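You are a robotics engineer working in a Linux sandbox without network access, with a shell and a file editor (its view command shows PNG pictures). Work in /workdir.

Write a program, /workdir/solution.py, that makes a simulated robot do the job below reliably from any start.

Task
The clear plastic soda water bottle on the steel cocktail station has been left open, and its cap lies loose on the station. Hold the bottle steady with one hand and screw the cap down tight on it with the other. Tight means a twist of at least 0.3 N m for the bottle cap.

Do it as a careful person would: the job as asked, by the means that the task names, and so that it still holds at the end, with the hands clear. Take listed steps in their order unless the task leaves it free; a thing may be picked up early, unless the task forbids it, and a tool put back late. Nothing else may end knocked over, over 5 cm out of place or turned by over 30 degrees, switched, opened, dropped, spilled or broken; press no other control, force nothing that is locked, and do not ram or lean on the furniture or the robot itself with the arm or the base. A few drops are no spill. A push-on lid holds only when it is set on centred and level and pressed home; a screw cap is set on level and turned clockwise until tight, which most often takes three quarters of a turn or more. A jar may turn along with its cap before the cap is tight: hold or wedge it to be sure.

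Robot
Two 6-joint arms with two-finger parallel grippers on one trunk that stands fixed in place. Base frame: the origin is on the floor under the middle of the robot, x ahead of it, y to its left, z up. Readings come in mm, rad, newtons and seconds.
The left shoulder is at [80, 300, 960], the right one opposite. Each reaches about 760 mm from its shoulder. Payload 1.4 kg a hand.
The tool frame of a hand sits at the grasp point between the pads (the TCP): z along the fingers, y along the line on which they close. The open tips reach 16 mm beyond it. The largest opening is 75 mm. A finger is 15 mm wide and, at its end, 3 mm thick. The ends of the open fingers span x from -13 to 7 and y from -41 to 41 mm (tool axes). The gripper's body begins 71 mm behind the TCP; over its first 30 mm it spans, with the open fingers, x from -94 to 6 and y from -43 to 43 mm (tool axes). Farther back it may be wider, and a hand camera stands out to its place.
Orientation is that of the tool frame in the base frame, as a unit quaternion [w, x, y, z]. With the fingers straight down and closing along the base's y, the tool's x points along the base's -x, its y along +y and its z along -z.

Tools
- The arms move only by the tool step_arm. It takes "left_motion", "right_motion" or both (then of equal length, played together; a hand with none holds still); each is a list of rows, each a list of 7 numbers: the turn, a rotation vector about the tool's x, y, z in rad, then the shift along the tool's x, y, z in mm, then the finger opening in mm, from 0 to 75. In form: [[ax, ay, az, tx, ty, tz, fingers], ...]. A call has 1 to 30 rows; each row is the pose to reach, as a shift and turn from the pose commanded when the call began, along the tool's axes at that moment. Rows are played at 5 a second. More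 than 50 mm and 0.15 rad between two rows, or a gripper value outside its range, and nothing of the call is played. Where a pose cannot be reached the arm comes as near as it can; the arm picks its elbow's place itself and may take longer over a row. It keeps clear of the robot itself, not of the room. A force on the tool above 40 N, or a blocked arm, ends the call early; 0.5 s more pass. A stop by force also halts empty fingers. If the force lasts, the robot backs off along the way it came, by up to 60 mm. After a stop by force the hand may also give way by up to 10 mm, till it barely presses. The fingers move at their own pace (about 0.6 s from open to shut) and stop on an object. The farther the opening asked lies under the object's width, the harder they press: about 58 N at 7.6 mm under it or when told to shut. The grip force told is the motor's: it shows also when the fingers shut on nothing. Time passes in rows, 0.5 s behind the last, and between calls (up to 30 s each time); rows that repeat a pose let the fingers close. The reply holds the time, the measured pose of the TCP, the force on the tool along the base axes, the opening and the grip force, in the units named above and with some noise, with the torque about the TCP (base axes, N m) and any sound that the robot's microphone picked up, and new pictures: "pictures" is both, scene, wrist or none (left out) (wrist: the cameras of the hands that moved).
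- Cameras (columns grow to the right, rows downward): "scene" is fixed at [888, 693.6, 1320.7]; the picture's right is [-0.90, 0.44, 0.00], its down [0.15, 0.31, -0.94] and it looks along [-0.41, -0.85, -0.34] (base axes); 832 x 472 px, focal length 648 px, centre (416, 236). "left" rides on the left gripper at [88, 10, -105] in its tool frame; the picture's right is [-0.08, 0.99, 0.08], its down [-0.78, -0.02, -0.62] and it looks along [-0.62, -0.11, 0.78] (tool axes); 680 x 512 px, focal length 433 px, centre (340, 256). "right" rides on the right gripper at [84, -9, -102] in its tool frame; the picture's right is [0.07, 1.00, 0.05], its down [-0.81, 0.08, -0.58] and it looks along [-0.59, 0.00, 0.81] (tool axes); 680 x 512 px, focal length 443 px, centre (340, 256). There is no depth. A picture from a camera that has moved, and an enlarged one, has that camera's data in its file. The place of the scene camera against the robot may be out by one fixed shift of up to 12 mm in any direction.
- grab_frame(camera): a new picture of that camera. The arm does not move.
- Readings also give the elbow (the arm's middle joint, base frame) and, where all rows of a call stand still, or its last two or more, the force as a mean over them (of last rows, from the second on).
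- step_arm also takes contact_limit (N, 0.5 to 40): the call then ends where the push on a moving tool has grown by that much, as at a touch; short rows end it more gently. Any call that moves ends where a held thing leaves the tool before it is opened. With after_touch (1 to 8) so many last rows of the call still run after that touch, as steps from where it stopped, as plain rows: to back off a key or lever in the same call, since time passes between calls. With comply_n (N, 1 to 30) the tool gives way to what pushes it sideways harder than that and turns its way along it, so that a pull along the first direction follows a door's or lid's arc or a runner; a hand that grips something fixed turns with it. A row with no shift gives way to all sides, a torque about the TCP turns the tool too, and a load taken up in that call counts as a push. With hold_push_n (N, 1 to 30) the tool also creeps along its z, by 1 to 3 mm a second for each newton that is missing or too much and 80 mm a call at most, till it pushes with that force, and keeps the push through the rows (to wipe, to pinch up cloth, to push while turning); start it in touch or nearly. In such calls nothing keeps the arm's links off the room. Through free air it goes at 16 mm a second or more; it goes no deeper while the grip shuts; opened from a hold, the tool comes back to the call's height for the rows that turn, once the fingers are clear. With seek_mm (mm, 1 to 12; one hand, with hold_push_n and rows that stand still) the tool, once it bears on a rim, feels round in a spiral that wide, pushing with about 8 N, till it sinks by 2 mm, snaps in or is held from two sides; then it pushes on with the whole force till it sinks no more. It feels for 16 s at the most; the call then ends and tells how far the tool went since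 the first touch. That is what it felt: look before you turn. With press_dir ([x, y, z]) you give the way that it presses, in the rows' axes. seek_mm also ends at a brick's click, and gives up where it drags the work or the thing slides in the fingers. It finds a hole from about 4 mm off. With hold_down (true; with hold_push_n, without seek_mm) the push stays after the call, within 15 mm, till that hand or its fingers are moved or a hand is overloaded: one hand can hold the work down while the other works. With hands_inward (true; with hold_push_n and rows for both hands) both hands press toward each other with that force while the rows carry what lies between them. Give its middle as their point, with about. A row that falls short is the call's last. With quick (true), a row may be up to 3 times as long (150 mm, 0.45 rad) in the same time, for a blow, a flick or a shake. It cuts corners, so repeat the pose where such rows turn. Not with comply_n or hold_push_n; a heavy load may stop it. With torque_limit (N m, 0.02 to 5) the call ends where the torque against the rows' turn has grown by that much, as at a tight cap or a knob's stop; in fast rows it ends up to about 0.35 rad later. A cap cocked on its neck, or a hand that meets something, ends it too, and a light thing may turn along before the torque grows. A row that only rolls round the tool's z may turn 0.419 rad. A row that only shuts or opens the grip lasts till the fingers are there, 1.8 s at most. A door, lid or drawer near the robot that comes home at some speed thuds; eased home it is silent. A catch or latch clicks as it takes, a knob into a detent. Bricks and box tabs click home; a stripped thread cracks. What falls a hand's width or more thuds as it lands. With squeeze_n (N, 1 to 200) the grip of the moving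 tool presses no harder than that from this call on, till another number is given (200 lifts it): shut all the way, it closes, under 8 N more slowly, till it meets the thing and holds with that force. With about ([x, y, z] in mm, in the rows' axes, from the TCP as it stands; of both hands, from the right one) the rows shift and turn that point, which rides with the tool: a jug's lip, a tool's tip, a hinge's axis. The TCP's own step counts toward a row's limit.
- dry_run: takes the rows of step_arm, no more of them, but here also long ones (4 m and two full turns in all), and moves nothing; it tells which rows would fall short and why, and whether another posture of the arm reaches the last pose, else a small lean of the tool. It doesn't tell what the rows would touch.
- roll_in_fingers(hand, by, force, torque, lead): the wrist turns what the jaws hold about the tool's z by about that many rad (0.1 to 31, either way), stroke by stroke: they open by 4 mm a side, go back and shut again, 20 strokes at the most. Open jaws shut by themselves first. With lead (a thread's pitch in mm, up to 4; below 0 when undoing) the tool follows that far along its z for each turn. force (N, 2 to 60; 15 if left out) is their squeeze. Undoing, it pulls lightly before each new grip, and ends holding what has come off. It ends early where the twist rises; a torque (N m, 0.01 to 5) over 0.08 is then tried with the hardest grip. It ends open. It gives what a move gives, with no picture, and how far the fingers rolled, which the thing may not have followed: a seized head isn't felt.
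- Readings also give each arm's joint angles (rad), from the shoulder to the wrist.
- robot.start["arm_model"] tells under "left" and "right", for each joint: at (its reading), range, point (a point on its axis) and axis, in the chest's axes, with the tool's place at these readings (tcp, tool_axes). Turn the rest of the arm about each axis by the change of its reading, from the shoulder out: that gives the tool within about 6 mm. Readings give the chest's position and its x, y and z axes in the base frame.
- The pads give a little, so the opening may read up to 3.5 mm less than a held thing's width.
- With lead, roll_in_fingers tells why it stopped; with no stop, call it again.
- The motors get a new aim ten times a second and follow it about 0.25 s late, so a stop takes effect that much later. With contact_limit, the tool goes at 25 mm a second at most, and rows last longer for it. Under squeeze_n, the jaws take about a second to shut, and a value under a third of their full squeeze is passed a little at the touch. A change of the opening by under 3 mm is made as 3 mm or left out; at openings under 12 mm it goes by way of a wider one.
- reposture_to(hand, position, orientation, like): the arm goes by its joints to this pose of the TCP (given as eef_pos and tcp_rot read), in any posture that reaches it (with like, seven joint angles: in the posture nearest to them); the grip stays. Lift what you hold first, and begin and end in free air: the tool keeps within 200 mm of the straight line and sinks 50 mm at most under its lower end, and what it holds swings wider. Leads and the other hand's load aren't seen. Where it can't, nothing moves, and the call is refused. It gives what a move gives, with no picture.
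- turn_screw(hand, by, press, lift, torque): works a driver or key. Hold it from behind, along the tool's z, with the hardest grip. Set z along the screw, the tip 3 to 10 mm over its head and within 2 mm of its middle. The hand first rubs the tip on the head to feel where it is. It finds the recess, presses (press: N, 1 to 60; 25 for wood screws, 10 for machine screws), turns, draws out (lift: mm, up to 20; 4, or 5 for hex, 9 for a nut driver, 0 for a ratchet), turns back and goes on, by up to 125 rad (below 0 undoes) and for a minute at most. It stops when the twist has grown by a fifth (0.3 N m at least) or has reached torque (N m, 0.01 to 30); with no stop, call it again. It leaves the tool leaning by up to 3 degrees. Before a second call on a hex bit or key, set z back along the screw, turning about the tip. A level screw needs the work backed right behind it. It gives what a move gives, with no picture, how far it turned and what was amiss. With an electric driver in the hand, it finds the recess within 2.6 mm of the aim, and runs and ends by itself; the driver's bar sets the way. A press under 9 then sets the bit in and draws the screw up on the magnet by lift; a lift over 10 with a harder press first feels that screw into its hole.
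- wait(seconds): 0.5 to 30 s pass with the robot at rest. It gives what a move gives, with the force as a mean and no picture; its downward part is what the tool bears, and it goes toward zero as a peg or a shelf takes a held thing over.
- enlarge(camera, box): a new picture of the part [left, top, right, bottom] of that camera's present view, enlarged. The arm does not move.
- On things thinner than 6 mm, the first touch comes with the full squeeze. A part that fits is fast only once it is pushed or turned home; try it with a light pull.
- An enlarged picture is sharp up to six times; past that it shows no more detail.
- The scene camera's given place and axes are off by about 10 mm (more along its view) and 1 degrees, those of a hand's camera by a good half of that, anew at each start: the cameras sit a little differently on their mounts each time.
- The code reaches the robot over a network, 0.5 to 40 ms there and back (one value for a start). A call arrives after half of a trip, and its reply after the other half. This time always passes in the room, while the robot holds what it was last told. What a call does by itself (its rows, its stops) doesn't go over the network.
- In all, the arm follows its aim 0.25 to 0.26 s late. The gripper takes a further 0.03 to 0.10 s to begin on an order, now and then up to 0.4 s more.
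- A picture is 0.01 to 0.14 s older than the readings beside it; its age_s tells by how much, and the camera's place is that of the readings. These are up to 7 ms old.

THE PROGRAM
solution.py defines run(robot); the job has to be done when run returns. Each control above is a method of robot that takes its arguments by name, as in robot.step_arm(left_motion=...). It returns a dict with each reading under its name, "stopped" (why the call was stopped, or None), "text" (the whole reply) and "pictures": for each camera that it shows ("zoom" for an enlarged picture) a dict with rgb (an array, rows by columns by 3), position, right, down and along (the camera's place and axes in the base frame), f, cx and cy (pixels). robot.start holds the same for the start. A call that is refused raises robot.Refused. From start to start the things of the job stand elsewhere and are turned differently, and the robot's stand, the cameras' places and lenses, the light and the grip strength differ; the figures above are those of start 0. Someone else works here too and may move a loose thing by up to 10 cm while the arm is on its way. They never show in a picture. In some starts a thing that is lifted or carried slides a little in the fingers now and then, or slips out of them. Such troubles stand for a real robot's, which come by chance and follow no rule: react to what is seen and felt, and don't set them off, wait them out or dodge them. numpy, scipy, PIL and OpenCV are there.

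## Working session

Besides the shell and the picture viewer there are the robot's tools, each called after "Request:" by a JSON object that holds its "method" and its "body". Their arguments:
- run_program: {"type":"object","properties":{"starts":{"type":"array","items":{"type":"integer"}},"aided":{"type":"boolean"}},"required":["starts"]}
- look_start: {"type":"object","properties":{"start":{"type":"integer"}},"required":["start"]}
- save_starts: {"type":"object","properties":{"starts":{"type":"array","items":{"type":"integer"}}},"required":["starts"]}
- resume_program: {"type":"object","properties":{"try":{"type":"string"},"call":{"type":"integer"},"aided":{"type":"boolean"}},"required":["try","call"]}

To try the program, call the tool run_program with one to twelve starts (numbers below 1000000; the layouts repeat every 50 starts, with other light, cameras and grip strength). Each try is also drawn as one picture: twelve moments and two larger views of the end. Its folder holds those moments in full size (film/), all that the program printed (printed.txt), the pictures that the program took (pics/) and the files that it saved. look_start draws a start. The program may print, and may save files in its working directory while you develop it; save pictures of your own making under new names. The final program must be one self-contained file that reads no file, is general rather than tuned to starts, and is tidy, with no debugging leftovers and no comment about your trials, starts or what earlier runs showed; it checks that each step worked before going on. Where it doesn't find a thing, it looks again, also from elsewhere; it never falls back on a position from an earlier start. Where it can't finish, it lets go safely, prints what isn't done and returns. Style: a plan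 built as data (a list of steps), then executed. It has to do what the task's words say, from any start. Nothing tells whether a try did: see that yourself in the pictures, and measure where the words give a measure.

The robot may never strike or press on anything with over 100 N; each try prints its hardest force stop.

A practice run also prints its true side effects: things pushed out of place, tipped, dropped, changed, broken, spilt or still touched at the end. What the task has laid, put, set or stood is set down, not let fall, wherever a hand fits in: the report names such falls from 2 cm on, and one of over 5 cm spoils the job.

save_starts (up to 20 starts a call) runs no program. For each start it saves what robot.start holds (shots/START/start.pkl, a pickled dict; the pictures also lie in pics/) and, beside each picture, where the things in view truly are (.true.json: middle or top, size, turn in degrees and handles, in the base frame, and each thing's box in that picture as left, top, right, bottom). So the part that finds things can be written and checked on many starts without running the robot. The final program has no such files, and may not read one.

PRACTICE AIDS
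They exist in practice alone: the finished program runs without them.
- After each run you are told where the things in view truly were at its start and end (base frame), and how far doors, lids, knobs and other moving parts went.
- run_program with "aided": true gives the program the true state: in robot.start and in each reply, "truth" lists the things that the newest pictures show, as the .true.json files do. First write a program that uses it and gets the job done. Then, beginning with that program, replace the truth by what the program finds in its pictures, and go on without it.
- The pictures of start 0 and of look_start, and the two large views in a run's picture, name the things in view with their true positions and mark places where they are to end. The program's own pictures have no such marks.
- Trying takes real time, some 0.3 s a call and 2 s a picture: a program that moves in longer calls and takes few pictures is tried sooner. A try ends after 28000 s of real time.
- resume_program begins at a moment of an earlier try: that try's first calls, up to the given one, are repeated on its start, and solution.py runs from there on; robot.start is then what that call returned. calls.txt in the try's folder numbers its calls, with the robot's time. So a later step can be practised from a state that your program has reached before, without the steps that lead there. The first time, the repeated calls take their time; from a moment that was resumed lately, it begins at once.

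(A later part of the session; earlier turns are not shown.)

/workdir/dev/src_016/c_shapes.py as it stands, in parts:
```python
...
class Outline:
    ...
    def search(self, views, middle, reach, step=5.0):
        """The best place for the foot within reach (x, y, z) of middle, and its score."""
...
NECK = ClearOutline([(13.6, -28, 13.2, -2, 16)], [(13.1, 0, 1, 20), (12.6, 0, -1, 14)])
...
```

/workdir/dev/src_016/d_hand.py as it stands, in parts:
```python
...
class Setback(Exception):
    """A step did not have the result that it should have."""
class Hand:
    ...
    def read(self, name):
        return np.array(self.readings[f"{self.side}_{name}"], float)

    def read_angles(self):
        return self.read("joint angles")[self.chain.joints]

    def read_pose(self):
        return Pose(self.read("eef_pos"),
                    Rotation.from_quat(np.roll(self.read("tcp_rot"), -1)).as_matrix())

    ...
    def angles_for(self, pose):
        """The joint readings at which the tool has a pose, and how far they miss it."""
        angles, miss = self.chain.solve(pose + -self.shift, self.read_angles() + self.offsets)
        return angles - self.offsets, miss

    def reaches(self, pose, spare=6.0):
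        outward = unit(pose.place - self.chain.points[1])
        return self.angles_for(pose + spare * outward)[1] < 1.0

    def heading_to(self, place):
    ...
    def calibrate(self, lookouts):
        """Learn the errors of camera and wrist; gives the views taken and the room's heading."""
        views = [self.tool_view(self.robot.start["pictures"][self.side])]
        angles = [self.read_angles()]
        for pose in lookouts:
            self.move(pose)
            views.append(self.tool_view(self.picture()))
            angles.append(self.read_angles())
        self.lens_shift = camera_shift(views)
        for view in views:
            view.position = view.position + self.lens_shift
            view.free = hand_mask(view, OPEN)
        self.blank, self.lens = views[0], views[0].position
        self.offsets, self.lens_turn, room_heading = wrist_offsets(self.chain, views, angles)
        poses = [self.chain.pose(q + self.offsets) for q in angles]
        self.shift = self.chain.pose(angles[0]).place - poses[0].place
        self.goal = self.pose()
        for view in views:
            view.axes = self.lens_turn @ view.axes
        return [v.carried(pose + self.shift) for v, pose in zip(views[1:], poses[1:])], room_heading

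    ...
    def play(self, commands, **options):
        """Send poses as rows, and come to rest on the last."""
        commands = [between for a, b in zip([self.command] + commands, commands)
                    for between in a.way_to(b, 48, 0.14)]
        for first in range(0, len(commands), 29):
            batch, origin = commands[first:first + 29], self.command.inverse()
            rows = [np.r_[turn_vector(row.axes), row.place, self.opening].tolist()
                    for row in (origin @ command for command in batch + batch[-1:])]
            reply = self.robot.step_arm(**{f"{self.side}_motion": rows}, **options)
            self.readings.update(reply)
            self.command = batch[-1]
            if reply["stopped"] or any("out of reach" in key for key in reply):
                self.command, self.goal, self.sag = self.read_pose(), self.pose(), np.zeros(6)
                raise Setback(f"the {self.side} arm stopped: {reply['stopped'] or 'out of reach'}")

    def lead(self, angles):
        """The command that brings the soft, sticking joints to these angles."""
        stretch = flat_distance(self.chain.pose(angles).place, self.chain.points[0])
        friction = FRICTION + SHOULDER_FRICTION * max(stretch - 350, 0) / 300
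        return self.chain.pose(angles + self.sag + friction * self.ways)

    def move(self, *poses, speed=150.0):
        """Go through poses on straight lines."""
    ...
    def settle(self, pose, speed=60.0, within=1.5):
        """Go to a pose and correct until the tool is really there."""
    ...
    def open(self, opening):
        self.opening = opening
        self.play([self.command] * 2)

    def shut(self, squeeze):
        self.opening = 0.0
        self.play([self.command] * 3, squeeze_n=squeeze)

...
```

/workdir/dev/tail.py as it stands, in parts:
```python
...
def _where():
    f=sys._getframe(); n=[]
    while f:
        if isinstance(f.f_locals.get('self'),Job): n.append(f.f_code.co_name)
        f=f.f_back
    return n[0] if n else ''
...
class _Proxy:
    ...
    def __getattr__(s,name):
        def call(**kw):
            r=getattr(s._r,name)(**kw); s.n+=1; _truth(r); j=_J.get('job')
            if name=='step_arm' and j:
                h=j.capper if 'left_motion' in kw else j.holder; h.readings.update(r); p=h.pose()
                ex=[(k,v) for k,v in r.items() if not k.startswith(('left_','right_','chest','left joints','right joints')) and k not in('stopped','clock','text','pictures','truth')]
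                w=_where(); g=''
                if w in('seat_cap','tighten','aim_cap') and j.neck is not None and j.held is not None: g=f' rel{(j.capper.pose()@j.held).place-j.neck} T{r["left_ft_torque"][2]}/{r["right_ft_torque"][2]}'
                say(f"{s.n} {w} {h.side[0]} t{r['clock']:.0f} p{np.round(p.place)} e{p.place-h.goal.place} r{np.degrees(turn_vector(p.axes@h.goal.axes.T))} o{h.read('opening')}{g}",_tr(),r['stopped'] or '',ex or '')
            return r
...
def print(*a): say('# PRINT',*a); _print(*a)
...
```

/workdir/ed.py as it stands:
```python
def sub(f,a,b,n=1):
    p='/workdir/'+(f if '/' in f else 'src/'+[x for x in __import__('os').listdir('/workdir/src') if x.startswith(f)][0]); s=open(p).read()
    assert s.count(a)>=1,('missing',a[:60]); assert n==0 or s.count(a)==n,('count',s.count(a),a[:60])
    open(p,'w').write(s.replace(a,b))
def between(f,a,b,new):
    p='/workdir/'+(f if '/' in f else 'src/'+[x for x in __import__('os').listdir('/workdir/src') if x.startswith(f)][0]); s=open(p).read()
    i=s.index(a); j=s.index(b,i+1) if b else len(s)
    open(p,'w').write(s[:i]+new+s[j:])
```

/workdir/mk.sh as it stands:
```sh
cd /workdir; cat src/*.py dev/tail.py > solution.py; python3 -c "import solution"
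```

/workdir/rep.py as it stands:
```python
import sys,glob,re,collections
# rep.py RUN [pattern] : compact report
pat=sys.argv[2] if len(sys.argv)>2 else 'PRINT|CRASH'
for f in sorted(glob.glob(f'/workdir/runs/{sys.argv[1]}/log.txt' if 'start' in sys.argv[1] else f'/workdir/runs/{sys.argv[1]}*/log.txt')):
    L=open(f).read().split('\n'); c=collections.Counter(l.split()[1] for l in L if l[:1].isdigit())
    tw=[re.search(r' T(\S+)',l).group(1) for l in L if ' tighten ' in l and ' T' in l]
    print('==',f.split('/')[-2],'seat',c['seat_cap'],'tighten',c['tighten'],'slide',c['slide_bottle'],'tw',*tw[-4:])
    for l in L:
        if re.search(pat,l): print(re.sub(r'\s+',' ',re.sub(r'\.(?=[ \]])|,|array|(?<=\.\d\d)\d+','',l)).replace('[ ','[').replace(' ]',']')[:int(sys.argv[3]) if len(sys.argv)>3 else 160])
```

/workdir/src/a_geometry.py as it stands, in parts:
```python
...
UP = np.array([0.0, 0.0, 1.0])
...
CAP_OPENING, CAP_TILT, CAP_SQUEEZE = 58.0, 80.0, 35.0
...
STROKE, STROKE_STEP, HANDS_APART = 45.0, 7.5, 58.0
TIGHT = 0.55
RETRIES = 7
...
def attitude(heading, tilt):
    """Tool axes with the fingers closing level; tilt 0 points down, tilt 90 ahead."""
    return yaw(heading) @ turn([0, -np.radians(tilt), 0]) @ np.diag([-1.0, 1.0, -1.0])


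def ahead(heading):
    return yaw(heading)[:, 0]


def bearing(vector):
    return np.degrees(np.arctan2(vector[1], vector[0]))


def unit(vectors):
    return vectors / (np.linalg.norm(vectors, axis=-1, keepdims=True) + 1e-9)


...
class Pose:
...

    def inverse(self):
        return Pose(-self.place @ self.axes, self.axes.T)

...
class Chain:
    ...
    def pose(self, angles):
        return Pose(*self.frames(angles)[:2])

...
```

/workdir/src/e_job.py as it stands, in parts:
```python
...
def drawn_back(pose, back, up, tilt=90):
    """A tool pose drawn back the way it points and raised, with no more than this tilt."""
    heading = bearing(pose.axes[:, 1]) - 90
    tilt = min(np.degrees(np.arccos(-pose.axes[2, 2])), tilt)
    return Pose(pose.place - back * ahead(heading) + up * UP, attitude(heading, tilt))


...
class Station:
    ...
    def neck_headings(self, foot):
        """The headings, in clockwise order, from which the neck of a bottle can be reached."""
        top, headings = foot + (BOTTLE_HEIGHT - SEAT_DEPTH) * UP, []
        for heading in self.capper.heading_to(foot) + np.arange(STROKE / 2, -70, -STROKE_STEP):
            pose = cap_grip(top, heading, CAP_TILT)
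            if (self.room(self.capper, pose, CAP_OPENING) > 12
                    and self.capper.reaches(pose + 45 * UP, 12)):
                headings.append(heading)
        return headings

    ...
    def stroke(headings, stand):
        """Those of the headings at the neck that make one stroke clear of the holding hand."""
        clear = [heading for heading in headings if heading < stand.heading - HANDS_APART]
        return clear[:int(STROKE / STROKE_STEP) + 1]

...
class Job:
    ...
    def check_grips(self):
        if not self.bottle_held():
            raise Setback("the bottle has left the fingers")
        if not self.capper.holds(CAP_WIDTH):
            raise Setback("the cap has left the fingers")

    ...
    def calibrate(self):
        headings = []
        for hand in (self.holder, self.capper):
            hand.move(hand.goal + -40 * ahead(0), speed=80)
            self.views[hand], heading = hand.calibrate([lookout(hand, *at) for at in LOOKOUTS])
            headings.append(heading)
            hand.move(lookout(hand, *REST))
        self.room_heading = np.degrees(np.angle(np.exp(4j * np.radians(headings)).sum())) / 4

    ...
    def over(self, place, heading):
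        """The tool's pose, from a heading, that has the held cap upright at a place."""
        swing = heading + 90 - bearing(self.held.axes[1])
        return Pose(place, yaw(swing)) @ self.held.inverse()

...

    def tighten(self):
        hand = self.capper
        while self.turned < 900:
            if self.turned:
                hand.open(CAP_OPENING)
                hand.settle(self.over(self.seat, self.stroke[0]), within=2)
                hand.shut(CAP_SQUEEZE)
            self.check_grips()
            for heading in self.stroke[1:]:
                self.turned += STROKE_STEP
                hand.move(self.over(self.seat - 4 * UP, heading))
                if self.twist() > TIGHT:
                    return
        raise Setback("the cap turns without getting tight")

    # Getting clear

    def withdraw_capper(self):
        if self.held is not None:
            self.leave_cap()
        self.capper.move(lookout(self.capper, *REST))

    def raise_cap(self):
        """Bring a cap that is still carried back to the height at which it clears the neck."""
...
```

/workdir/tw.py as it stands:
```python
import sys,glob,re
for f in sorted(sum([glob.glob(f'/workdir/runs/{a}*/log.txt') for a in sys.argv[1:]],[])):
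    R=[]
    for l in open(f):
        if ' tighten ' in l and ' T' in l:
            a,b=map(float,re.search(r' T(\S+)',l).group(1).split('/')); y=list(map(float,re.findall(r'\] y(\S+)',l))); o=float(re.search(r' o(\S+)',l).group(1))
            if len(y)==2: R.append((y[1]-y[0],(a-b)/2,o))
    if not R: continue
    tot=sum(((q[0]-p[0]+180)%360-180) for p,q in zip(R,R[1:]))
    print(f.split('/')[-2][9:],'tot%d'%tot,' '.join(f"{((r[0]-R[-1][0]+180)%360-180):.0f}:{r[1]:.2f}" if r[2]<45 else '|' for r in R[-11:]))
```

```bash
cd /workdir && python3 - <<'E'
import glob,re
for f in sorted(glob.glob('runs/01[56]*/log.txt')):
    L=[re.sub(' +',' ',l) for l in open(f) if l[0].isdigit()]
    g=lambda l:re.search(r' e\[.*? o\S+',l).group(0)
    for a,b,c in zip(L,L[1:],L[2:]):
        m=re.search(r' T(\S+)/',a)
        if ' tighten ' in a and m and float(m.group(1))>0.42 and re.search(r' o5\d',b): print(f[5:16],m.group(1),g(a),'->',g(b),'->',g(c),'OUT' if 'reach' in b else '')
E
```

```text
015_start0/ 0.49  e[3.5 1.1 2.2] r[-0. -0.2 1.5] o36.3 ->  e[ 1.8 -0.3 0.2] r[-0.1 -0. 0.4] o58.4 ->  e[-1.3 -0. -2.6] r[ 0.6 0.3 -0.4] o58.4 
015_start0/ 0.63  e[2.8 2.3 3.3] r[-0.5 -0.3 2.2] o34.6 ->  e[1. 0.7 2.5] r[-0.4 -0.4 0.3] o57.8 ->  e[0.9 0.1 2.5] r[-0.3 -0.2 0.4] o57.8 
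015_start17 0.55  e[3.7 0.3 2.4] r[-0. 0.3 1.7] o34.3 ->  e[ 3.2 -0.8 2.8] r[-0.1 0.4 1.9] o58.4 ->  e[-1.3 -1.1 -0.5] r[ 0.3 0.1 -0.3] o58.4 
015_start17 0.59  e[2.1 1.2 2.9] r[-0.8 -0.2 1.9] o33.9 ->  e[0.4 0.3 2. ] r[-0.6 -0.1 0.5] o58.1 ->  e[1.9 0.5 2. ] r[-0.3 -0.1 0.4] o58.1 
015_start66 0.46  e[0.9 0.8 5.7] r[-0.6 0.9 1.2] o34.0 ->  e[1.3 0.1 0.2] r[0. 0.1 0.3] o58.0 ->  e[-0.1 -1.6 0.4] r[-0. -0.1 -0.2] o58.0 
015_start66 0.47  e[0.9 1.2 7.1] r[-0.6 0.7 1. ] o34.2 ->  e[1.3 1.3 7.5] r[-0.2 -0.5 0.6] o58.2 ->  e[-0.3 -0.9 1.1] r[ 0.3 -0. -0.4] o58.2 
015_start66 0.5  e[0.9 0.9 6.3] r[-0.6 0.8 1.2] o34.2 ->  e[1.1 1. 6.2] r[-0.1 -0.1 0.8] o58.2 ->  e[ 0.3 -0.8 1.4] r[ 0.1 -0.4 -0.5] o58.2 
015_start66 0.46  e[1.6 1.2 7.5] r[-0.8 0.6 1.5] o34.2 ->  e[1.8 0.8 2.3] r[-0. -0.3 0.6] o58.2 ->  e[ 0.8 -1.4 1.1] r[ 0.1 -0.2 -0.3] o58.2 
015_start66 0.48  e[1.3 1.4 6.4] r[-0.6 0.8 1.2] o34.2 ->  e[1.6 1.4 6.3] r[-0.1 -0.1 0.9] o58.2 ->  e[ 0.2 -0.8 2.1] r[ 0.2 -0.4 -0.1] o58.2 
015_start66 0.55  e[1.8 0.4 7.3] r[-0.7 0.9 1.5] o34.2 ->  e[ 0.9 -0.3 7.7] r[-0.2 -0.2 0.5] o58.2 ->  e[ 0.1 -1.1 1.4] r[ 0. -0.2 -0.4] o58.2 
015_start66 0.62  e[1.7 0.7 6.8] r[-0.8 1. 1.6] o34.2 ->  e[ 1.4 0.7 -5.5] r[0.4 0.8 0.7] o58.2 ->  e[ 0.2 -0.9 0.1] r[ 0.2 0.2 -0.3] o58.2 
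015_start66 0.53  e[1.2 1.1 3.6] r[-0.5 1.4 1.3] o34.2 ->  e[0.8 0.6 0.9] r[0.2 0.4 0.3] o58.2 ->  e[ 0.3 -1.2 1.5] r[ 0.2 -0.2 -0.3] o58.2 
015_start66 0.72  e[2.5 0.1 5.5] r[-0.7 0.5 1.8] o34.2 ->  e[ 1.1 -0.4 0.7] r[0.1 0.1 0.3] o58.0 ->  e[ 2.6 -0. 0.6] r[ 0.3 -0.3 0.3] o58.0 
016_start1/ 0.75  e[ 1.4 -0.8 1.7] r[-0.8 0.3 2.1] o34.5 ->  e[ 1.7 -1.4 2.3] r[-0.9 0.5 2.6] o57.6 ->  e[1.8 0.3 2.2] r[-0.3 -0.4 0.5] o57.6 
016_start11 1.02  e[7.2 0.9 1.1] r[-0.3 0.3 3.6] o34.2 ->  e[ 0.8 -1.2 1. ] r[-0.3 -0.2 0.6] o58.2 ->  e[2.4 1.2 0. ] r[-0.2 0. 0.4] o58.2 
016_start2/ 0.64  e[1.6 2.7 2.3] r[-0.7 0.1 2.7] o34.2 ->  e[-1.8 -0.5 2.5] r[-0.4 -0.3 0.5] o58.2 ->  e[-0.8 -0.6 -3.3] r[0.2 0.3 0. ] o58.2 
016_start29 0.43  e[3. 0.7 1.5] r[-0.1 -0.6 1.7] o34.8 ->  e[ 0.3 -0.8 0.7] r[ 0. -0.3 0.6] o57.7 ->  e[-1.8 -0.2 0.5] r[-0.1 -0.3 -0.2] o57.7 
016_start29 1.03  e[4.6 1.5 0.1] r[-0.4 0. 3.7] o36.3 ->  e[0.6 0.3 0. ] r[-0.2 -0.4 0.5] o58.1 ->  e[-1.5 1.5 -2.6] r[0.1 0.2 0. ] o58.1 
016_start3/ 0.49  e[4.4 1.5 0.3] r[0.1 0.7 1.9] o36.0 ->  e[ 1.4 1. -0.4] r[0. 0. 0.4] o58.0 ->  e[-0.6 0. -1.5] r[ 0. 0.1 -0.2] o58.0 
016_start3/ 0.89  e[ 4.9 -0.2 0.4] r[0.3 1.1 3.1] o34.0 ->  e[ 2.1 1.2 -0.6] r[0.1 0.1 0.8] o58.0 ->  e[ 0.6 1.3 -0.6] r[-0.2 0.1 0.2] o58.0 
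016_start34 0.63  e[3.5 0.4 0.8] r[0. 0.2 1.5] o35.9 ->  e[ 3.5 -0.7 1.5] r[0. 0.4 1.8] o57.7 ->  e[-0.9 -0.2 -2.4] r[ 0.3 0.1 -0.2] o57.7 
016_start34 0.81  e[4.4 1.3 3.2] r[-0.4 -0.1 2.6] o33.8 ->  e[ 0.9 -0.3 3.9] r[-0.5 -0.4 0.2] o58.0 ->  e[ 1.1 -0.4 0.7] r[-0.2 -0.1 0.3] o58.0 
016_start37 0.78  e[3.6 3.3 2. ] r[-0.6 -0.3 2.6] o36.3 ->  e[-0.5 -0.8 1.8] r[-0.5 -0.1 0.6] o58.4 ->  e[1.5 1. 3.4] r[-0.3 -0.4 0.2] o58.4 
016_start4/ 0.53  e[ 1.2 -0.4 4.1] r[-0.6 -0.4 1.7] o35.6 ->  e[-0.7 -1.4 3.9] r[-0.8 -0.3 0.4] o57.5 ->  e[-0.5 -0. -0.7] r[ 0.1 -0.1 -0.2] o57.5 
016_start4/ 0.67  e[3.6 1.8 2.4] r[-1.1 -0.2 2.1] o33.6 ->  e[ 0.4 0.2 -0.2] r[-0.5 0.3 0.3] o57.5 ->  e[ 0.8 0.5 -0.2] r[-0.1 -0. 0.2] o57.5 
016_start6/ 0.49  e[ 1.3 -1.8 0.4] r[0. 0.4 1.6] o33.2 ->  e[ 1.2 -2.8 1.2] r[-0. 0.6 1.9] o58.3 ->  e[ 0.3 -1.6 -2.5] r[ 0.4 0.2 -0.4] o58.3 
016_start6/ 0.71  e[1.8 3.3 0.7] r[-0.1 0.2 2.6] o33.2 ->  e[-1.4 -0.4 0.7] r[-0.1 0.1 0.4] o58.3 ->  e[1. 0.2 0.8] r[-0.4 -0.3 0.2] o58.3 
016_start8/ 0.43  e[ 3.2 -0.2 2. ] r[-0.4 -0.5 1.4] o36.2 ->  e[ 2.9 -0.9 2.5] r[-0.4 -0.4 1.6] o58.1 ->  e[ 0.1 1.1 -4.1] r[ 0.4 0.5 -0. ] o58.1 
016_start8/ 0.75  e[2.6 1. 1.6] r[-1.1 -0.1 2.3] o34.0 ->  e[-0.2 0.6 -2.3] r[-0.1 0.3 0.5] o58.1 ->  e[1.6 0.2 1.2] r[-0.3 -0.5 0.2] o58.1 
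016_start9/ 0.48  e[ 1.8 -1. 2.6] r[-0.5 0. 1.9] o36.0 ->  e[ 1.8 -0.8 -0.7] r[-0.3 0.1 0.4] o58.1 ->  e[-2.3 -0.7 -0.1] r[-0.1 -0.2 -0.4] o58.1 
016_start9/ 0.83  e[0.9 0.8 0.8] r[-0.7 0.3 2.2] o34.2 ->  e[1.6 2.1 1.2] r[-0.5 -0. 0.7] o58.1 ->  e[ 1.8 0.6 -4.3] r[-0.1 0.6 0.5] o58.1 
```

```bash
cd /workdir && cat > solution.py <<'E'
import numpy as np
def run(robot):
    r=robot.start
    p=lambda t,r:print(t,r['clock'],r['left_eef_pos'],r['left_tcp_rot'],r['left_opening'],r['stopped'],[k for k in r if 'reach' in k])
    p('start',r); print('arm_model' in r)
    r=robot.reposture_to(hand='left',position=r['left_eef_pos'],orientation=r['left_tcp_rot'],like=r['left_joint angles']); p('rep',r)
    r=robot.step_arm(left_motion=[[0,0,0,0,0,0,58]]*2); p('zero',r)
    r=robot.step_arm(left_motion=[[0,0,0,-15,0,-15,58]]*2); p('back',r)
    r=robot.step_arm(left_motion=[[0,0,0,15,0,15,58]]*2); p('fwd',r)
    raise SystemExit(1)
E
```

```text
(no output)
```

Request:
{"method": "resume_program", "body": {"try": "019_start80", "call": 174, "aided": true}}

```text
start 80: the program crashed; ended at 284 s after 4 calls; force stops 0; side effects: soda station is still touched; picture: runs/020_start80/film.png
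truly, at the start (base frame, mm): soda water bottle middle [635.0, -188.0, 893.0], turned -83.0 degrees; still water bottle middle [586.0, -269.0, 867.0], turned -149.0 degrees; bottle cap middle [586.0, -269.0, 952.0], turned -149.0 degrees; lime juice bottle middle [558.0, -527.0, 863.0], turned -64.0 degrees; bottle cap middle [558.0, -527.0, 942.0], turned -64.0 degrees; sugar syrup bottle middle [551.0, -617.0, 896.0], turned -101.0 degrees; bottle cap middle [634.0, 48.0, 786.0], turned 103.0 degrees
truly, at the end (base frame, mm): soda water bottle middle [616.0, -106.0, 894.0], turned -28.0 degrees; bottle cap middle [620.0, -104.0, 1004.0], turned 172.0 degrees; still water bottle middle [586.0, -269.0, 867.0], turned -149.0 degrees; bottle cap middle [586.0, -269.0, 952.0], turned -149.0 degrees; lime juice bottle middle [558.0, -527.0, 863.0], turned -64.0 degrees; bottle cap middle [558.0, -527.0, 942.0], turned -64.0 degrees; large shaker tin middle [985.0, -15.0, 1245.0], turned -153.0 degrees; short double jigger middle [964.0, -303.0, 1195.0], turned 86.0 degrees
start 280.4 [613.2, -95.1, 1012.2] [0.527, 0.418, 0.636, -0.377] 58.3 None ['left hand out of reach, approached as far as the arm can']
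True
rep 281.1 [613.2, -95.1, 1012.2] [0.527, 0.418, 0.636, -0.377] 58.3 None []
zero 282.1 [613.2, -95.1, 1012.2] [0.527, 0.418, 0.636, -0.377] 58.3 None []
back 283.0 [609.5, -86.6, 1017.7] [0.522, 0.417, 0.641, -0.379] 58.3 None []
fwd 283.9 [612.5, -92.2, 1020.4] [0.531, 0.417, 0.634, -0.377] 58.3 None []
```

```bash
cd /workdir && cat > /tmp/p.py <<'E'
from ed import *
sub('e','''            hand.move(hand.goal + -40 * ahead(0), speed=80)
''','')
sub('d','''        angles = [self.read_angles()]
        for pose''','''        angles = [self.read_angles()]
        self.move(self.goal + -40 * ahead(0), speed=80)
        for pose''')
sub('d','''        outward = unit(pose.place - self.chain.points[1])
        return self.angles_for(pose + spare * outward)[1] < 1.0
''','''        """Whether a pose is within reach, with the wrist well away from locking."""
        outward = unit(pose.place - self.chain.points[1])
        angles, miss = self.angles_for(pose + spare * outward)
        return miss < 1.0 and np.sin(angles[4]) > 0.66
''')
sub('d','''                self.command, self.goal, self.sag = self.read_pose(), self.pose(), np.zeros(6)
''','''                self.start_afresh()
''')
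sub('d','''    def lead(self''','''    def start_afresh(self):
        """After a stop the command is not known, so the arm is told to be where it is."""
        self.command, self.goal, self.sag = self.read_pose(), self.pose(), np.zeros(6)
        position, orientation, like = (self.read(name).tolist()
                                       for name in ("eef_pos", "tcp_rot", "joint angles"))
        self.readings.update(self.robot.reposture_to(hand=self.side, position=position,
                                                     orientation=orientation, like=like))

    def lead(self''')
sub('a','''    def inverse(self):''','''    def heading(self):
        return bearing(self.axes[:, 1]) - 90

    def tilt(self):
        return np.degrees(np.arccos(-self.axes[2, 2]))

    def inverse(self):''')
sub('e','''    heading = bearing(pose.axes[:, 1]) - 90
    tilt = min(np.degrees(np.arccos(-pose.axes[2, 2])), tilt)
    return Pose(pose.place - back * ahead(heading) + up * UP, attitude(heading, tilt))
''','''    return Pose(pose.place - back * ahead(pose.heading()) + up * UP,
                attitude(pose.heading(), min(pose.tilt(), tilt)))
''')
between('e','    def tighten(self):','    # Getting clear','''    def turn_cap(self):
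        """Make one clockwise stroke, and take the strain off again. Gives the highest twist."""
        hand, twists = self.capper, []
        for heading in self.stroke[1:]:
            self.turned += STROKE_STEP
            hand.move(self.over(self.seat - 4 * UP, heading))
            twists.append(self.twist())
            if twists[-1] > TIGHT:
                break
        if twists[-1] > SNUG / 2:
            lag = hand.pose().heading() - hand.goal.heading()
            hand.move(self.over(self.seat, heading + lag))
        return max(twists)

    def tighten(self):
        hand, snug_strokes = self.capper, 0
        while self.turned < 900:
            if self.turned:
                hand.open(CAP_OPENING)
                hand.settle(self.over(self.seat, self.stroke[0]), within=2)
                hand.shut(CAP_SQUEEZE)
            self.check_grips()
            twist = self.turn_cap()
            snug_strokes = snug_strokes + 1 if twist > SNUG else 0
            if twist > TIGHT or snug_strokes == 3:
                return
        raise Setback("the cap turns without getting tight")

''')
sub('a','TIGHT = 0.55','SNUG, TIGHT = 0.4, 0.55')
s=open('dev/tail.py').read()
s=s.replace("w=_where(); g=''","w=_where().replace('turn_cap','tighten'); g=''")
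open('dev/tail.py','w').write(s)
E
PYTHONPATH=/workdir python3 /tmp/p.py; sh mk.sh; OMP_NUM_THREADS=1 python3 t14.py 'FAIL [^s]|FAIL sp|APPR|SIGHT| k[12]' 0 1 2 3
```

```text
37 B[641 -76] d34 C[553 61] d81 h26 FAIL spot
31 B[ 87 -37] B[729 -76] d183 C[635 189] d75 FAIL bottle
37 B[ 55 -45] B[ 696 -121] d61 C[553 61] d84 h16 FAIL spot
11 B[ 96 -13] B[ 675 -131] d125 C[623 134] d77 FAIL bottle
16 B[51 69] B[685 -40] d132 C[598 120] d51 h33 APPROACH4 work[-1 20] sw12 k30
37 C[ 33 -78] B[641 -76] d47 C[586 -17] d54 h26 room[ 19 -17] FAIL spot
28 B[39 -5] B[ 664 -101] d86 C[616 146] d57 FAIL bottle
37 B[ -3 -35] B[ 638 -111] d32 C[553 61] d90 h38 FAIL spot
```

```bash
cd /workdir && cat > /tmp/p.py <<'E'
from ed import *
sub('d','def reaches(self, pose, spare=6.0):','def reaches(self, pose, spare=6.0, bend=0.45):')
sub('d','with the wrist well away from locking','with the wrist bent enough not to lock')
sub('d','np.sin(angles[4]) > 0.66','np.sin(angles[4]) > bend')
sub('e','self.capper.reaches(pose + 45 * UP, 12)','self.capper.reaches(pose + 45 * UP, spare=12, bend=0.66)')
E
PYTHONPATH=/workdir python3 /tmp/p.py; sh mk.sh; OMP_NUM_THREADS=1 python3 t14.py 'FAIL [^s]|FAIL sp|APPR|SIGHT| k[12]' 0 1 2 3
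```

```text
11 B[ 96 -13] B[ 675 -131] d125 C[623 134] d77 FAIL bottle
16 B[51 69] B[685 -40] d132 C[598 120] d51 h33 APPROACH4 work[-1 20] sw12 k30
```

Request:
{"method": "run_program", "body": {"starts": [80,117,123,128,138,131,118,132,136,139,121,114], "aided": true}}

```text
start 80: the program ran to its end; ended at 230 s after 142 calls; force stops 0; side effects: none; picture: runs/021_start80/film.png
truly, at the start (base frame, mm): soda water bottle middle [635.0, -188.0, 893.0], turned -83.0 degrees; still water bottle middle [586.0, -269.0, 867.0], turned -149.0 degrees; bottle cap middle [586.0, -269.0, 952.0], turned -149.0 degrees; lime juice bottle middle [558.0, -527.0, 863.0], turned -64.0 degrees; bottle cap middle [558.0, -527.0, 942.0], turned -64.0 degrees; sugar syrup bottle middle [551.0, -617.0, 896.0], turned -101.0 degrees; bottle cap middle [634.0, 48.0, 786.0], turned 103.0 degrees
truly, at the end (base frame, mm): soda water bottle middle [630.0, -180.0, 894.0], turned -90.0 degrees; bottle cap middle [586.0, -269.0, 952.0], turned -149.0 degrees; bottle cap middle [631.0, -177.0, 1004.0], turned 111.0 degrees; still water bottle middle [586.0, -269.0, 867.0], turned -149.0 degrees; bottle cap middle [558.0, -527.0, 942.0], turned -64.0 degrees; lime juice bottle middle [558.0, -527.0, 863.0], turned -64.0 degrees; sugar syrup bottle middle [551.0, -617.0, 896.0], turned -101.0 degrees
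The cap is screwed on tight.

start 117: the program ran to its end; ended at 217 s after 135 calls; force stops 0; side effects: none; picture: runs/021_start117/film.png
truly, at the start (base frame, mm): soda water bottle middle [495.0, -70.0, 902.0], turned -138.0 degrees; still water bottle middle [445.0, -253.0, 876.0], turned -61.0 degrees; bottle cap middle [445.0, -253.0, 961.0], turned -61.0 degrees; lime juice bottle middle [395.0, -496.0, 872.0], turned -91.0 degrees; bottle cap middle [395.0, -496.0, 951.0], turned -91.0 degrees; rinse tin middle [519.0, -455.0, 872.0], turned 77.0 degrees; bottle cap middle [519.0, 63.0, 795.0], turned 136.0 degrees; sugar syrup bottle middle [379.0, -593.0, 905.0], turned -153.0 degrees
truly, at the end (base frame, mm): soda water bottle middle [496.0, -74.0, 902.0], turned -136.0 degrees; bottle cap middle [445.0, -253.0, 961.0], turned -61.0 degrees; still water bottle middle [445.0, -253.0, 876.0], turned -61.0 degrees; bottle cap middle [395.0, -496.0, 951.0], turned -91.0 degrees; bottle cap middle [496.0, -74.0, 1012.0], turned -146.0 degrees; bar spoon middle [522.0, -422.0, 960.0], turned 168.0 degrees; lime juice bottle middle [395.0, -496.0, 872.0], turned -91.0 degrees; rinse tin middle [519.0, -455.0, 872.0], turned 77.0 degrees; sugar syrup bottle middle [379.0, -593.0, 905.0], turned -153.0 degrees
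The cap is screwed on tight.

start 123: the program ran to its end; ended at 228 s after 144 calls; force stops 0; side effects: none; picture: runs/021_start123/film.png
truly, at the start (base frame, mm): soda water bottle middle [633.0, -206.0, 907.0], turned -164.0 degrees; still water bottle middle [634.0, -307.0, 881.0], turned -48.0 degrees; bottle cap middle [634.0, -307.0, 966.0], turned -48.0 degrees; bottle cap middle [678.0, 32.0, 800.0], turned 59.0 degrees
truly, at the end (base frame, mm): soda water bottle middle [632.0, -203.0, 907.0], turned -162.0 degrees; bottle cap middle [632.0, -203.0, 1017.0], turned 88.0 degrees; bottle cap middle [634.0, -307.0, 966.0], turned -48.0 degrees; still water bottle middle [634.0, -307.0, 881.0], turned -48.0 degrees
The cap is screwed on tight.

start 128: the program ran to its end; ended at 225 s after 143 calls; force stops 0; side effects: none; picture: runs/021_start128/film.png
truly, at the start (base frame, mm): soda water bottle middle [625.0, -96.0, 903.0], turned -14.0 degrees; lime juice bottle middle [602.0, -427.0, 872.0], turned -114.0 degrees; still water bottle middle [619.0, -184.0, 877.0], turned -39.0 degrees; bottle cap middle [619.0, -184.0, 962.0], turned -39.0 degrees; bottle cap middle [616.0, 146.0, 796.0], turned 34.0 degrees; sugar syrup bottle middle [615.0, -519.0, 906.0], turned -61.0 degrees; whisky bottle middle [689.0, -521.0, 915.0], turned 152.0 degrees
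truly, at the end (base frame, mm): soda water bottle middle [616.0, -89.0, 903.0], turned -28.0 degrees; bottle cap middle [619.0, -184.0, 962.0], turned -39.0 degrees; bottle cap middle [602.0, -427.0, 952.0], turned -114.0 degrees; bottle cap middle [616.0, -89.0, 1013.0], turned 28.0 degrees; still water bottle middle [619.0, -184.0, 877.0], turned -39.0 degrees; lime juice bottle middle [602.0, -427.0, 872.0], turned -114.0 degrees; bottle cap middle [615.0, -519.0, 1019.0], turned -61.0 degrees; sugar syrup bottle middle [615.0, -519.0, 906.0], turned -61.0 degrees; speed pourer middle [689.0, -521.0, 1072.0], turned 152.0 degrees
The cap is screwed on tight.

start 138: the program ran to its end; ended at 218 s after 141 calls; force stops 0; side effects: none; picture: runs/021_start138/film.png
truly, at the start (base frame, mm): soda water bottle middle [599.0, -165.0, 906.0], turned 67.0 degrees; still water bottle middle [592.0, -271.0, 881.0], turned -114.0 degrees; bottle cap middle [592.0, -271.0, 965.0], turned -114.0 degrees; bottle cap middle [639.0, 37.0, 800.0], turned 116.0 degrees
truly, at the end (base frame, mm): soda water bottle middle [596.0, -164.0, 906.0], turned 69.0 degrees; bottle cap middle [592.0, -271.0, 965.0], turned -114.0 degrees; bottle cap middle [596.0, -164.0, 1017.0], turned 137.0 degrees; still water bottle middle [592.0, -271.0, 881.0], turned -114.0 degrees
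The cap is screwed on tight.

start 131: the program ran to its end; ended at 228 s after 147 calls; force stops 0; side effects: none; picture: runs/021_start131/film.png
truly, at the start (base frame, mm): soda water bottle middle [642.0, -39.0, 891.0], turned 94.0 degrees; still water bottle middle [632.0, -153.0, 865.0], turned -42.0 degrees; lime juice bottle middle [660.0, -388.0, 860.0], turned -100.0 degrees; bottle cap middle [635.0, 189.0, 784.0], turned 65.0 degrees; bottle cap middle [632.0, -153.0, 950.0], turned -42.0 degrees; bottle cap middle [660.0, -388.0, 940.0], turned -100.0 degrees; sugar syrup bottle middle [657.0, -480.0, 894.0], turned -116.0 degrees; bottle cap middle [657.0, -480.0, 1007.0], turned -116.0 degrees; whisky bottle middle [732.0, -480.0, 903.0], turned 86.0 degrees; speed pourer middle [732.0, -480.0, 1060.0], turned 86.0 degrees
truly, at the end (base frame, mm): soda water bottle middle [641.0, -36.0, 891.0], turned 83.0 degrees; bottle cap middle [632.0, -153.0, 950.0], turned -42.0 degrees; bottle cap middle [660.0, -388.0, 940.0], turned -100.0 degrees; still water bottle middle [632.0, -153.0, 865.0], turned -42.0 degrees; bottle cap middle [657.0, -480.0, 1007.0], turned -116.0 degrees; bottle cap middle [641.0, -36.0, 1001.0], turned 96.0 degrees; lime juice bottle middle [660.0, -388.0, 860.0], turned -100.0 degrees; sugar syrup bottle middle [657.0, -480.0, 894.0], turned -116.0 degrees
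The cap is screwed on tight.

start 118: the program ran to its end; ended at 258 s after 173 calls; force stops 0; side effects: none; picture: runs/021_start118/film.png
truly, at the start (base frame, mm): soda water bottle middle [669.0, -116.0, 901.0], turned -6.0 degrees; still water bottle middle [677.0, -248.0, 875.0], turned -129.0 degrees; bottle cap middle [677.0, -248.0, 960.0], turned -129.0 degrees; bottle cap middle [665.0, 76.0, 794.0], turned 105.0 degrees
truly, at the end (base frame, mm): soda water bottle middle [666.0, -111.0, 901.0], turned -5.0 degrees; bottle cap middle [677.0, -248.0, 960.0], turned -129.0 degrees; bottle cap middle [666.0, -111.0, 1011.0], turned 145.0 degrees; still water bottle middle [677.0, -248.0, 875.0], turned -129.0 degrees; bottle cap middle [686.0, -473.0, 950.0], turned -39.0 degrees
The cap is screwed on tight.

start 132: the program ran to its end; ended at 210 s after 137 calls; force stops 0; side effects: none; picture: runs/021_start132/film.png
truly, at the start (base frame, mm): soda water bottle middle [676.0, -44.0, 897.0], turned -87.0 degrees; still water bottle middle [653.0, -245.0, 871.0], turned -56.0 degrees; bottle cap middle [653.0, -245.0, 956.0], turned -56.0 degrees; lime juice bottle middle [665.0, -475.0, 866.0], turned -82.0 degrees; bottle cap middle [665.0, -475.0, 946.0], turned -82.0 degrees; bottle cap middle [664.0, 80.0, 790.0], turned 89.0 degrees; sugar syrup bottle middle [678.0, -595.0, 900.0], turned -143.0 degrees; bottle cap middle [678.0, -595.0, 1013.0], turned -143.0 degrees
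truly, at the end (base frame, mm): soda water bottle middle [671.0, -39.0, 897.0], turned -84.0 degrees; bottle cap middle [653.0, -245.0, 956.0], turned -56.0 degrees; still water bottle middle [653.0, -245.0, 871.0], turned -56.0 degrees; bottle cap middle [665.0, -475.0, 946.0], turned -82.0 degrees; bottle cap middle [671.0, -39.0, 1007.0], turned 128.0 degrees; lime juice bottle middle [665.0, -475.0, 866.0], turned -82.0 degrees
The cap is screwed on tight.

start 136: the program ran to its end; ended at 241 s after 157 calls; force stops 0; side effects: none; picture: runs/021_start136/film.png
truly, at the start (base frame, mm): soda water bottle middle [593.0, -18.0, 904.0], turned -174.0 degrees; still water bottle middle [570.0, -268.0, 878.0], turned -124.0 degrees; bottle cap middle [570.0, -268.0, 963.0], turned -124.0 degrees; lime juice bottle middle [562.0, -507.0, 873.0], turned -98.0 degrees; bottle cap middle [562.0, -507.0, 953.0], turned -98.0 degrees; sugar syrup bottle middle [535.0, -607.0, 907.0], turned -76.0 degrees; bottle cap middle [535.0, -607.0, 1020.0], turned -76.0 degrees; bottle cap middle [640.0, 43.0, 797.0], turned 35.0 degrees; whisky bottle middle [610.0, -619.0, 916.0], turned 112.0 degrees; bar spoon middle [743.0, -467.0, 962.0], turned 167.0 degrees; rinse tin middle [740.0, -500.0, 874.0], turned 76.0 degrees; speed pourer middle [610.0, -619.0, 1073.0], turned 112.0 degrees
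truly, at the end (base frame, mm): soda water bottle middle [588.0, -12.0, 904.0], turned -173.0 degrees; bottle cap middle [570.0, -268.0, 963.0], turned -124.0 degrees; still water bottle middle [570.0, -268.0, 878.0], turned -124.0 degrees; bottle cap middle [562.0, -507.0, 953.0], turned -98.0 degrees; bottle cap middle [588.0, -12.0, 1014.0], turned 118.0 degrees; lime juice bottle middle [562.0, -507.0, 873.0], turned -98.0 degrees; bottle cap middle [535.0, -607.0, 1020.0], turned -76.0 degrees; sugar syrup bottle middle [535.0, -607.0, 907.0], turned -76.0 degrees; speed pourer middle [610.0, -619.0, 1073.0], turned 112.0 degrees
The cap is screwed on tight.

start 139: the program ran to its end; ended at 238 s after 158 calls; force stops 0; side effects: none; picture: runs/021_start139/film.png
truly, at the start (base frame, mm): soda water bottle middle [669.0, -38.0, 894.0], turned 59.0 degrees; still water bottle middle [670.0, -276.0, 869.0], turned -69.0 degrees; bottle cap middle [670.0, -276.0, 953.0], turned -69.0 degrees; lime juice bottle middle [659.0, -497.0, 864.0], turned -65.0 degrees; bottle cap middle [659.0, -497.0, 943.0], turned -65.0 degrees; bottle cap middle [666.0, 51.0, 788.0], turned 95.0 degrees; sugar syrup bottle middle [678.0, -613.0, 897.0], turned -147.0 degrees; bar spoon middle [811.0, -418.0, 952.0], turned -140.0 degrees
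truly, at the end (base frame, mm): soda water bottle middle [663.0, -33.0, 894.0], turned 58.0 degrees; bottle cap middle [670.0, -276.0, 953.0], turned -69.0 degrees; still water bottle middle [670.0, -276.0, 869.0], turned -69.0 degrees; bottle cap middle [659.0, -497.0, 943.0], turned -65.0 degrees; bottle cap middle [663.0, -33.0, 1004.0], turned 175.0 degrees; lime juice bottle middle [659.0, -497.0, 864.0], turned -65.0 degrees
The cap is screwed on tight.

start 121: the program ran to its end; ended at 252 s after 158 calls; force stops 0; side effects: none; picture: runs/021_start121/film.png
truly, at the start (base frame, mm): soda water bottle middle [634.0, -103.0, 899.0], turned 128.0 degrees; still water bottle middle [599.0, -313.0, 874.0], turned -150.0 degrees; bottle cap middle [599.0, -313.0, 958.0], turned -150.0 degrees; lime juice bottle middle [571.0, -549.0, 869.0], turned -132.0 degrees; bottle cap middle [571.0, -549.0, 949.0], turned -132.0 degrees; sugar syrup bottle middle [552.0, -654.0, 902.0], turned -146.0 degrees; bottle cap middle [684.0, -11.0, 793.0], turned 80.0 degrees; whisky bottle middle [623.0, -672.0, 912.0], turned 145.0 degrees
truly, at the end (base frame, mm): soda water bottle middle [631.0, -101.0, 899.0], turned 127.0 degrees; bottle cap middle [599.0, -313.0, 958.0], turned -150.0 degrees; still water bottle middle [599.0, -313.0, 874.0], turned -150.0 degrees; bottle cap middle [631.0, -101.0, 1010.0], turned 178.0 degrees; bottle cap middle [571.0, -549.0, 949.0], turned -132.0 degrees; lime juice bottle middle [571.0, -549.0, 869.0], turned -132.0 degrees
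The cap is screwed on tight.

start 114: the program ran to its end; ended at 256 s after 174 calls; force stops 0; side effects: none; picture: runs/021_start114/film.png
truly, at the start (base frame, mm): soda water bottle middle [617.0, -40.0, 902.0], turned -55.0 degrees; still water bottle middle [621.0, -286.0, 876.0], turned -157.0 degrees; bottle cap middle [621.0, -286.0, 961.0], turned -157.0 degrees; lime juice bottle middle [634.0, -539.0, 872.0], turned -96.0 degrees; bottle cap middle [636.0, 38.0, 795.0], turned 81.0 degrees
truly, at the end (base frame, mm): soda water bottle middle [612.0, -35.0, 902.0], turned -56.0 degrees; bottle cap middle [621.0, -286.0, 961.0], turned -157.0 degrees; still water bottle middle [621.0, -286.0, 876.0], turned -157.0 degrees; bottle cap middle [612.0, -35.0, 1012.0], turned 160.0 degrees; bottle cap middle [634.0, -539.0, 951.0], turned -96.0 degrees; lime juice bottle middle [634.0, -539.0, 872.0], turned -96.0 degrees
The cap is screwed on tight.
```

```bash
cd /workdir && cp -r src dev/src_021; python3 tw.py 021 | cut -c1-120; python3 rep.py 021 'CRASH|RIVAL|Could' | cut -c1-50; tail -12 runs/021_start80/log.txt | sed 's/  */ /g' | cut -c1-170; cat > st.py <<'E'
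import sys,glob,re,numpy as np,collections
D=collections.defaultdict(list)
for f in sorted(sum([glob.glob(f'/workdir/runs/{a}*/log.txt') for a in sys.argv[1:]],[])):
    n=f.split('/')[-2].replace('start',''); first=set(); tilt=0
    for l in open(f):
        m=re.match(r'# \d+ (search \w+ v\d|NECK|CAP_F).* s(-?\d\.\d+)',l)
        if m: D[m.group(1)].append((float(m.group(2)),n))
        m=re.match(r'# \d+ (NECK|CAP_F) lean\[(.*?)\].*moved\[(.*?)\]',l)
        if m and m.group(1) not in first:
            first.add(m.group(1)); D['-move '+m.group(1)].append((-np.linalg.norm(np.fromstring(m.group(3),sep=' ')),n)); D['-lean '+m.group(1)].append((-np.linalg.norm(np.fromstring(m.group(2),sep=' ')),n))
        m=re.search(r' B\[.*?\] y\S+ t(\d+)',l)
        if m: tilt=max(tilt,int(m.group(1)))
    D['-tilt'].append((-tilt,n))
for k,v in D.items():
    v.sort(); print(k,'med %.2f'%v[len(v)//2][0],*['%.2f@%s'%x for x in v[:4]])
E
python3 st.py 016 021
```

```text
114 tot-263 14:0.31 12:0.35 12:0.05 | | | 12:-0.01 7:0.47 1:0.53 -1:0.62 0:0.12
117 tot-263 30:0.05 23:0.21 15:0.28 8:0.38 9:0.03 | | 9:-0.01 4:0.53 -1:0.86 0:0.06
118 tot-259 11:0.20 | | | | | | 12:-0.00 6:0.44 -1:0.55 0:0.15
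121 tot-264 14:0.34 11:0.32 12:-0.01 | | | | 12:-0.11 7:0.51 0:0.63 0:0.10
123 tot-264 17:0.27 11:0.43 6:0.35 7:0.12 | | | 7:-0.06 5:0.49 0:0.63 0:0.12
128 tot-263 6:0.40 7:0.14 | | | | 7:-0.02 6:0.28 3:0.51 0:0.74 0:0.32
131 tot-263 17:0.24 11:0.35 8:0.23 9:0.10 | | 8:-0.01 7:0.48 3:0.55 -1:0.73 0:0.06
132 tot-263 18:0.22 12:0.35 5:0.46 5:0.10 | | | | 5:0.03 0:0.56 0:-0.04
136 tot-263 16:0.28 10:0.42 4:0.49 4:0.16 | | | 5:0.04 0:0.51 -1:0.95 0:0.29
138 tot-263 6:0.08 | | | | | | 6:0.06 1:0.54 -1:1.19 0:0.17
139 tot-263 11:0.41 5:0.50 6:0.11 | | | | 5:0.07 0:0.52 -1:0.84 0:0.08
80 tot-263 18:0.25 11:0.32 12:0.11 | | 12:0.06 11:0.29 6:0.49 2:0.51 -1:0.83 0:0.23
== 021_start114 seat 2 tighten 71 slide 22 tw 0.5/
== 021_start117 seat 2 tighten 59 slide 0 tw 0.01/
== 021_start118 seat 3 tighten 77 slide 17 tw 0.02
# RIVAL (([668.9 -113.9 787.7]) (0.38))
== 021_start121 seat 2 tighten 77 slide 0 tw -0.11
# RIVAL (([719.4 9.3 782.8]) (0.33))
== 021_start123 seat 2 tighten 64 slide 16 tw -0.1
== 021_start128 seat 3 tighten 67 slide 14 tw 0.3/
== 021_start131 seat 2 tighten 63 slide 15 tw 0.5/
== 021_start132 seat 2 tighten 64 slide 15 tw -0.0
# RIVAL (([684.7 -43.5 784]) (0.47))
== 021_start136 seat 2 tighten 64 slide 23 tw 0.03
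== 021_start138 seat 2 tighten 69 slide 15 tw 0.06
== 021_start139 seat 2 tighten 67 slide 15 tw 0.02
== 021_start80 seat 2 tighten 67 slide 15 tw 0.55/
132 withdraw_capper l t213 p[ 332. 270. 1042.] e[1.8 0.4 2.2] r[-0.2 -0.4 0.3] o58.3 B[ 619. -103. 894.] y-37 t3 C[ 624. -101. 1004.] y164 t3 
133 slide_bottle r t215 p[ 623. -115. 889.] e[-1.9 6.2 -0.6] r[0.5 0.1 1.2] o50.2 B[ 621. -116. 894.] y-57 t2 C[ 625. -116. 1004.] y144 t2 
134 slide_bottle r t216 p[ 627. -133. 888.] e[-1.1 5.5 -1.2] r[ 0.5 -0.1 1.2] o50.2 B[ 625. -133. 894.] y-74 t2 C[ 628. -134. 1004.] y127 t2 
135 slide_bottle r t218 p[ 629. -151. 888.] e[-1.5 5. -1.3] r[ 0.4 -0.2 1. ] o50.2 B[ 627. -151. 894.] y-86 t2 C[ 630. -153. 1004.] y115 t2 
136 slide_bottle r t219 p[ 633. -168. 888.] e[-0.1 4.7 -1.6] r[ 0.4 -0.3 1.2] o50.2 B[ 631. -166. 894.] y-93 t2 C[ 634. -168. 1004.] y108 t2 
137 slide_bottle r t221 p[ 637. -183. 888.] e[ 0.3 5.5 -1.8] r[ 0.5 -0.4 1.2] o50.2 B[ 634. -182. 894.] y-95 t2 C[ 637. -183. 1004.] y106 t2 
138 slide_bottle r t222 p[ 637. -183. 888.] e[ 0.3 5.5 -1.8] r[ 0.5 -0.4 1.2] o50.2 B[ 634. -182. 894.] y-95 t2 C[ 637. -183. 1004.] y106 t2 
139 slide_bottle r t223 p[ 637. -187. 889.] e[ 0.2 1.7 -0.7] r[-0.1 0.2 0.4] o50.2 B[ 634. -185. 894.] y-96 t2 C[ 638. -186. 1004.] y105 t2 
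140 release_bottle r t224 p[ 637. -190. 889.] e[ 0.3 -0.8 -0.6] r[-0.1 0.1 -0. ] o75.0 B[ 633. -183. 894.] y-96 t1 C[ 635. -182. 1004.] y105 t1 
141 release_bottle r t228 p[ 494. -111. 924.] e[ 0. -0.4 -1. ] r[-0.2 -0.1 -0.2] o75.0 B[ 628. -187. 894.] y-92 t2 C[ 626. -190. 1004.] y109 t2 
142 release_bottle r t230 p[ 330. -271. 1039.] e[ 0.3 -1.1 -1.4] r[ 0.1 0.2 -0.2] o75.0 B[ 632. -181. 894.] y-90 t2 C[ 633. -177. 1004.] y111 t2 
# PRINT The cap is screwed on tight.
search BOTTLE v4 med 0.42 0.29@016_37 0.31@016_29 0.31@021_114 0.32@016_30
search STILL_WATER v4 med 0.39 0.20@021_121 0.26@016_4 0.28@021_117 0.31@016_3
search BOTTLE v1 med 0.57 0.37@016_1 0.37@016_29 0.37@021_121 0.39@016_2
search CAP v4 med 0.40 0.16@016_30 0.16@016_30 0.16@016_30 0.17@016_30
search CAP v1 med 0.74 0.59@016_2 0.62@016_37 0.64@016_2 0.65@021_121
CAP_F med 0.63 0.50@016_11 0.51@016_1 0.52@016_37 0.56@016_11
-move CAP_F med -3.99 -8.97@021_132 -6.21@021_131 -6.18@016_6 -5.94@021_136
-lean CAP_F med -0.73 -6.43@021_80 -3.55@021_132 -2.26@016_1 -1.61@021_123
NECK med 0.61 0.30@016_29 0.31@016_29 0.31@016_29 0.31@021_121
-move NECK med -8.55 -14.23@021_114 -14.19@021_132 -13.32@016_6 -12.49@016_1
-lean NECK med -1.26 -5.19@021_128 -2.48@016_4 -2.04@021_139 -1.96@016_9
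-tilt med -2.00 -3.00@021_80 -2.00@016_1 -2.00@016_11 -2.00@016_2
```

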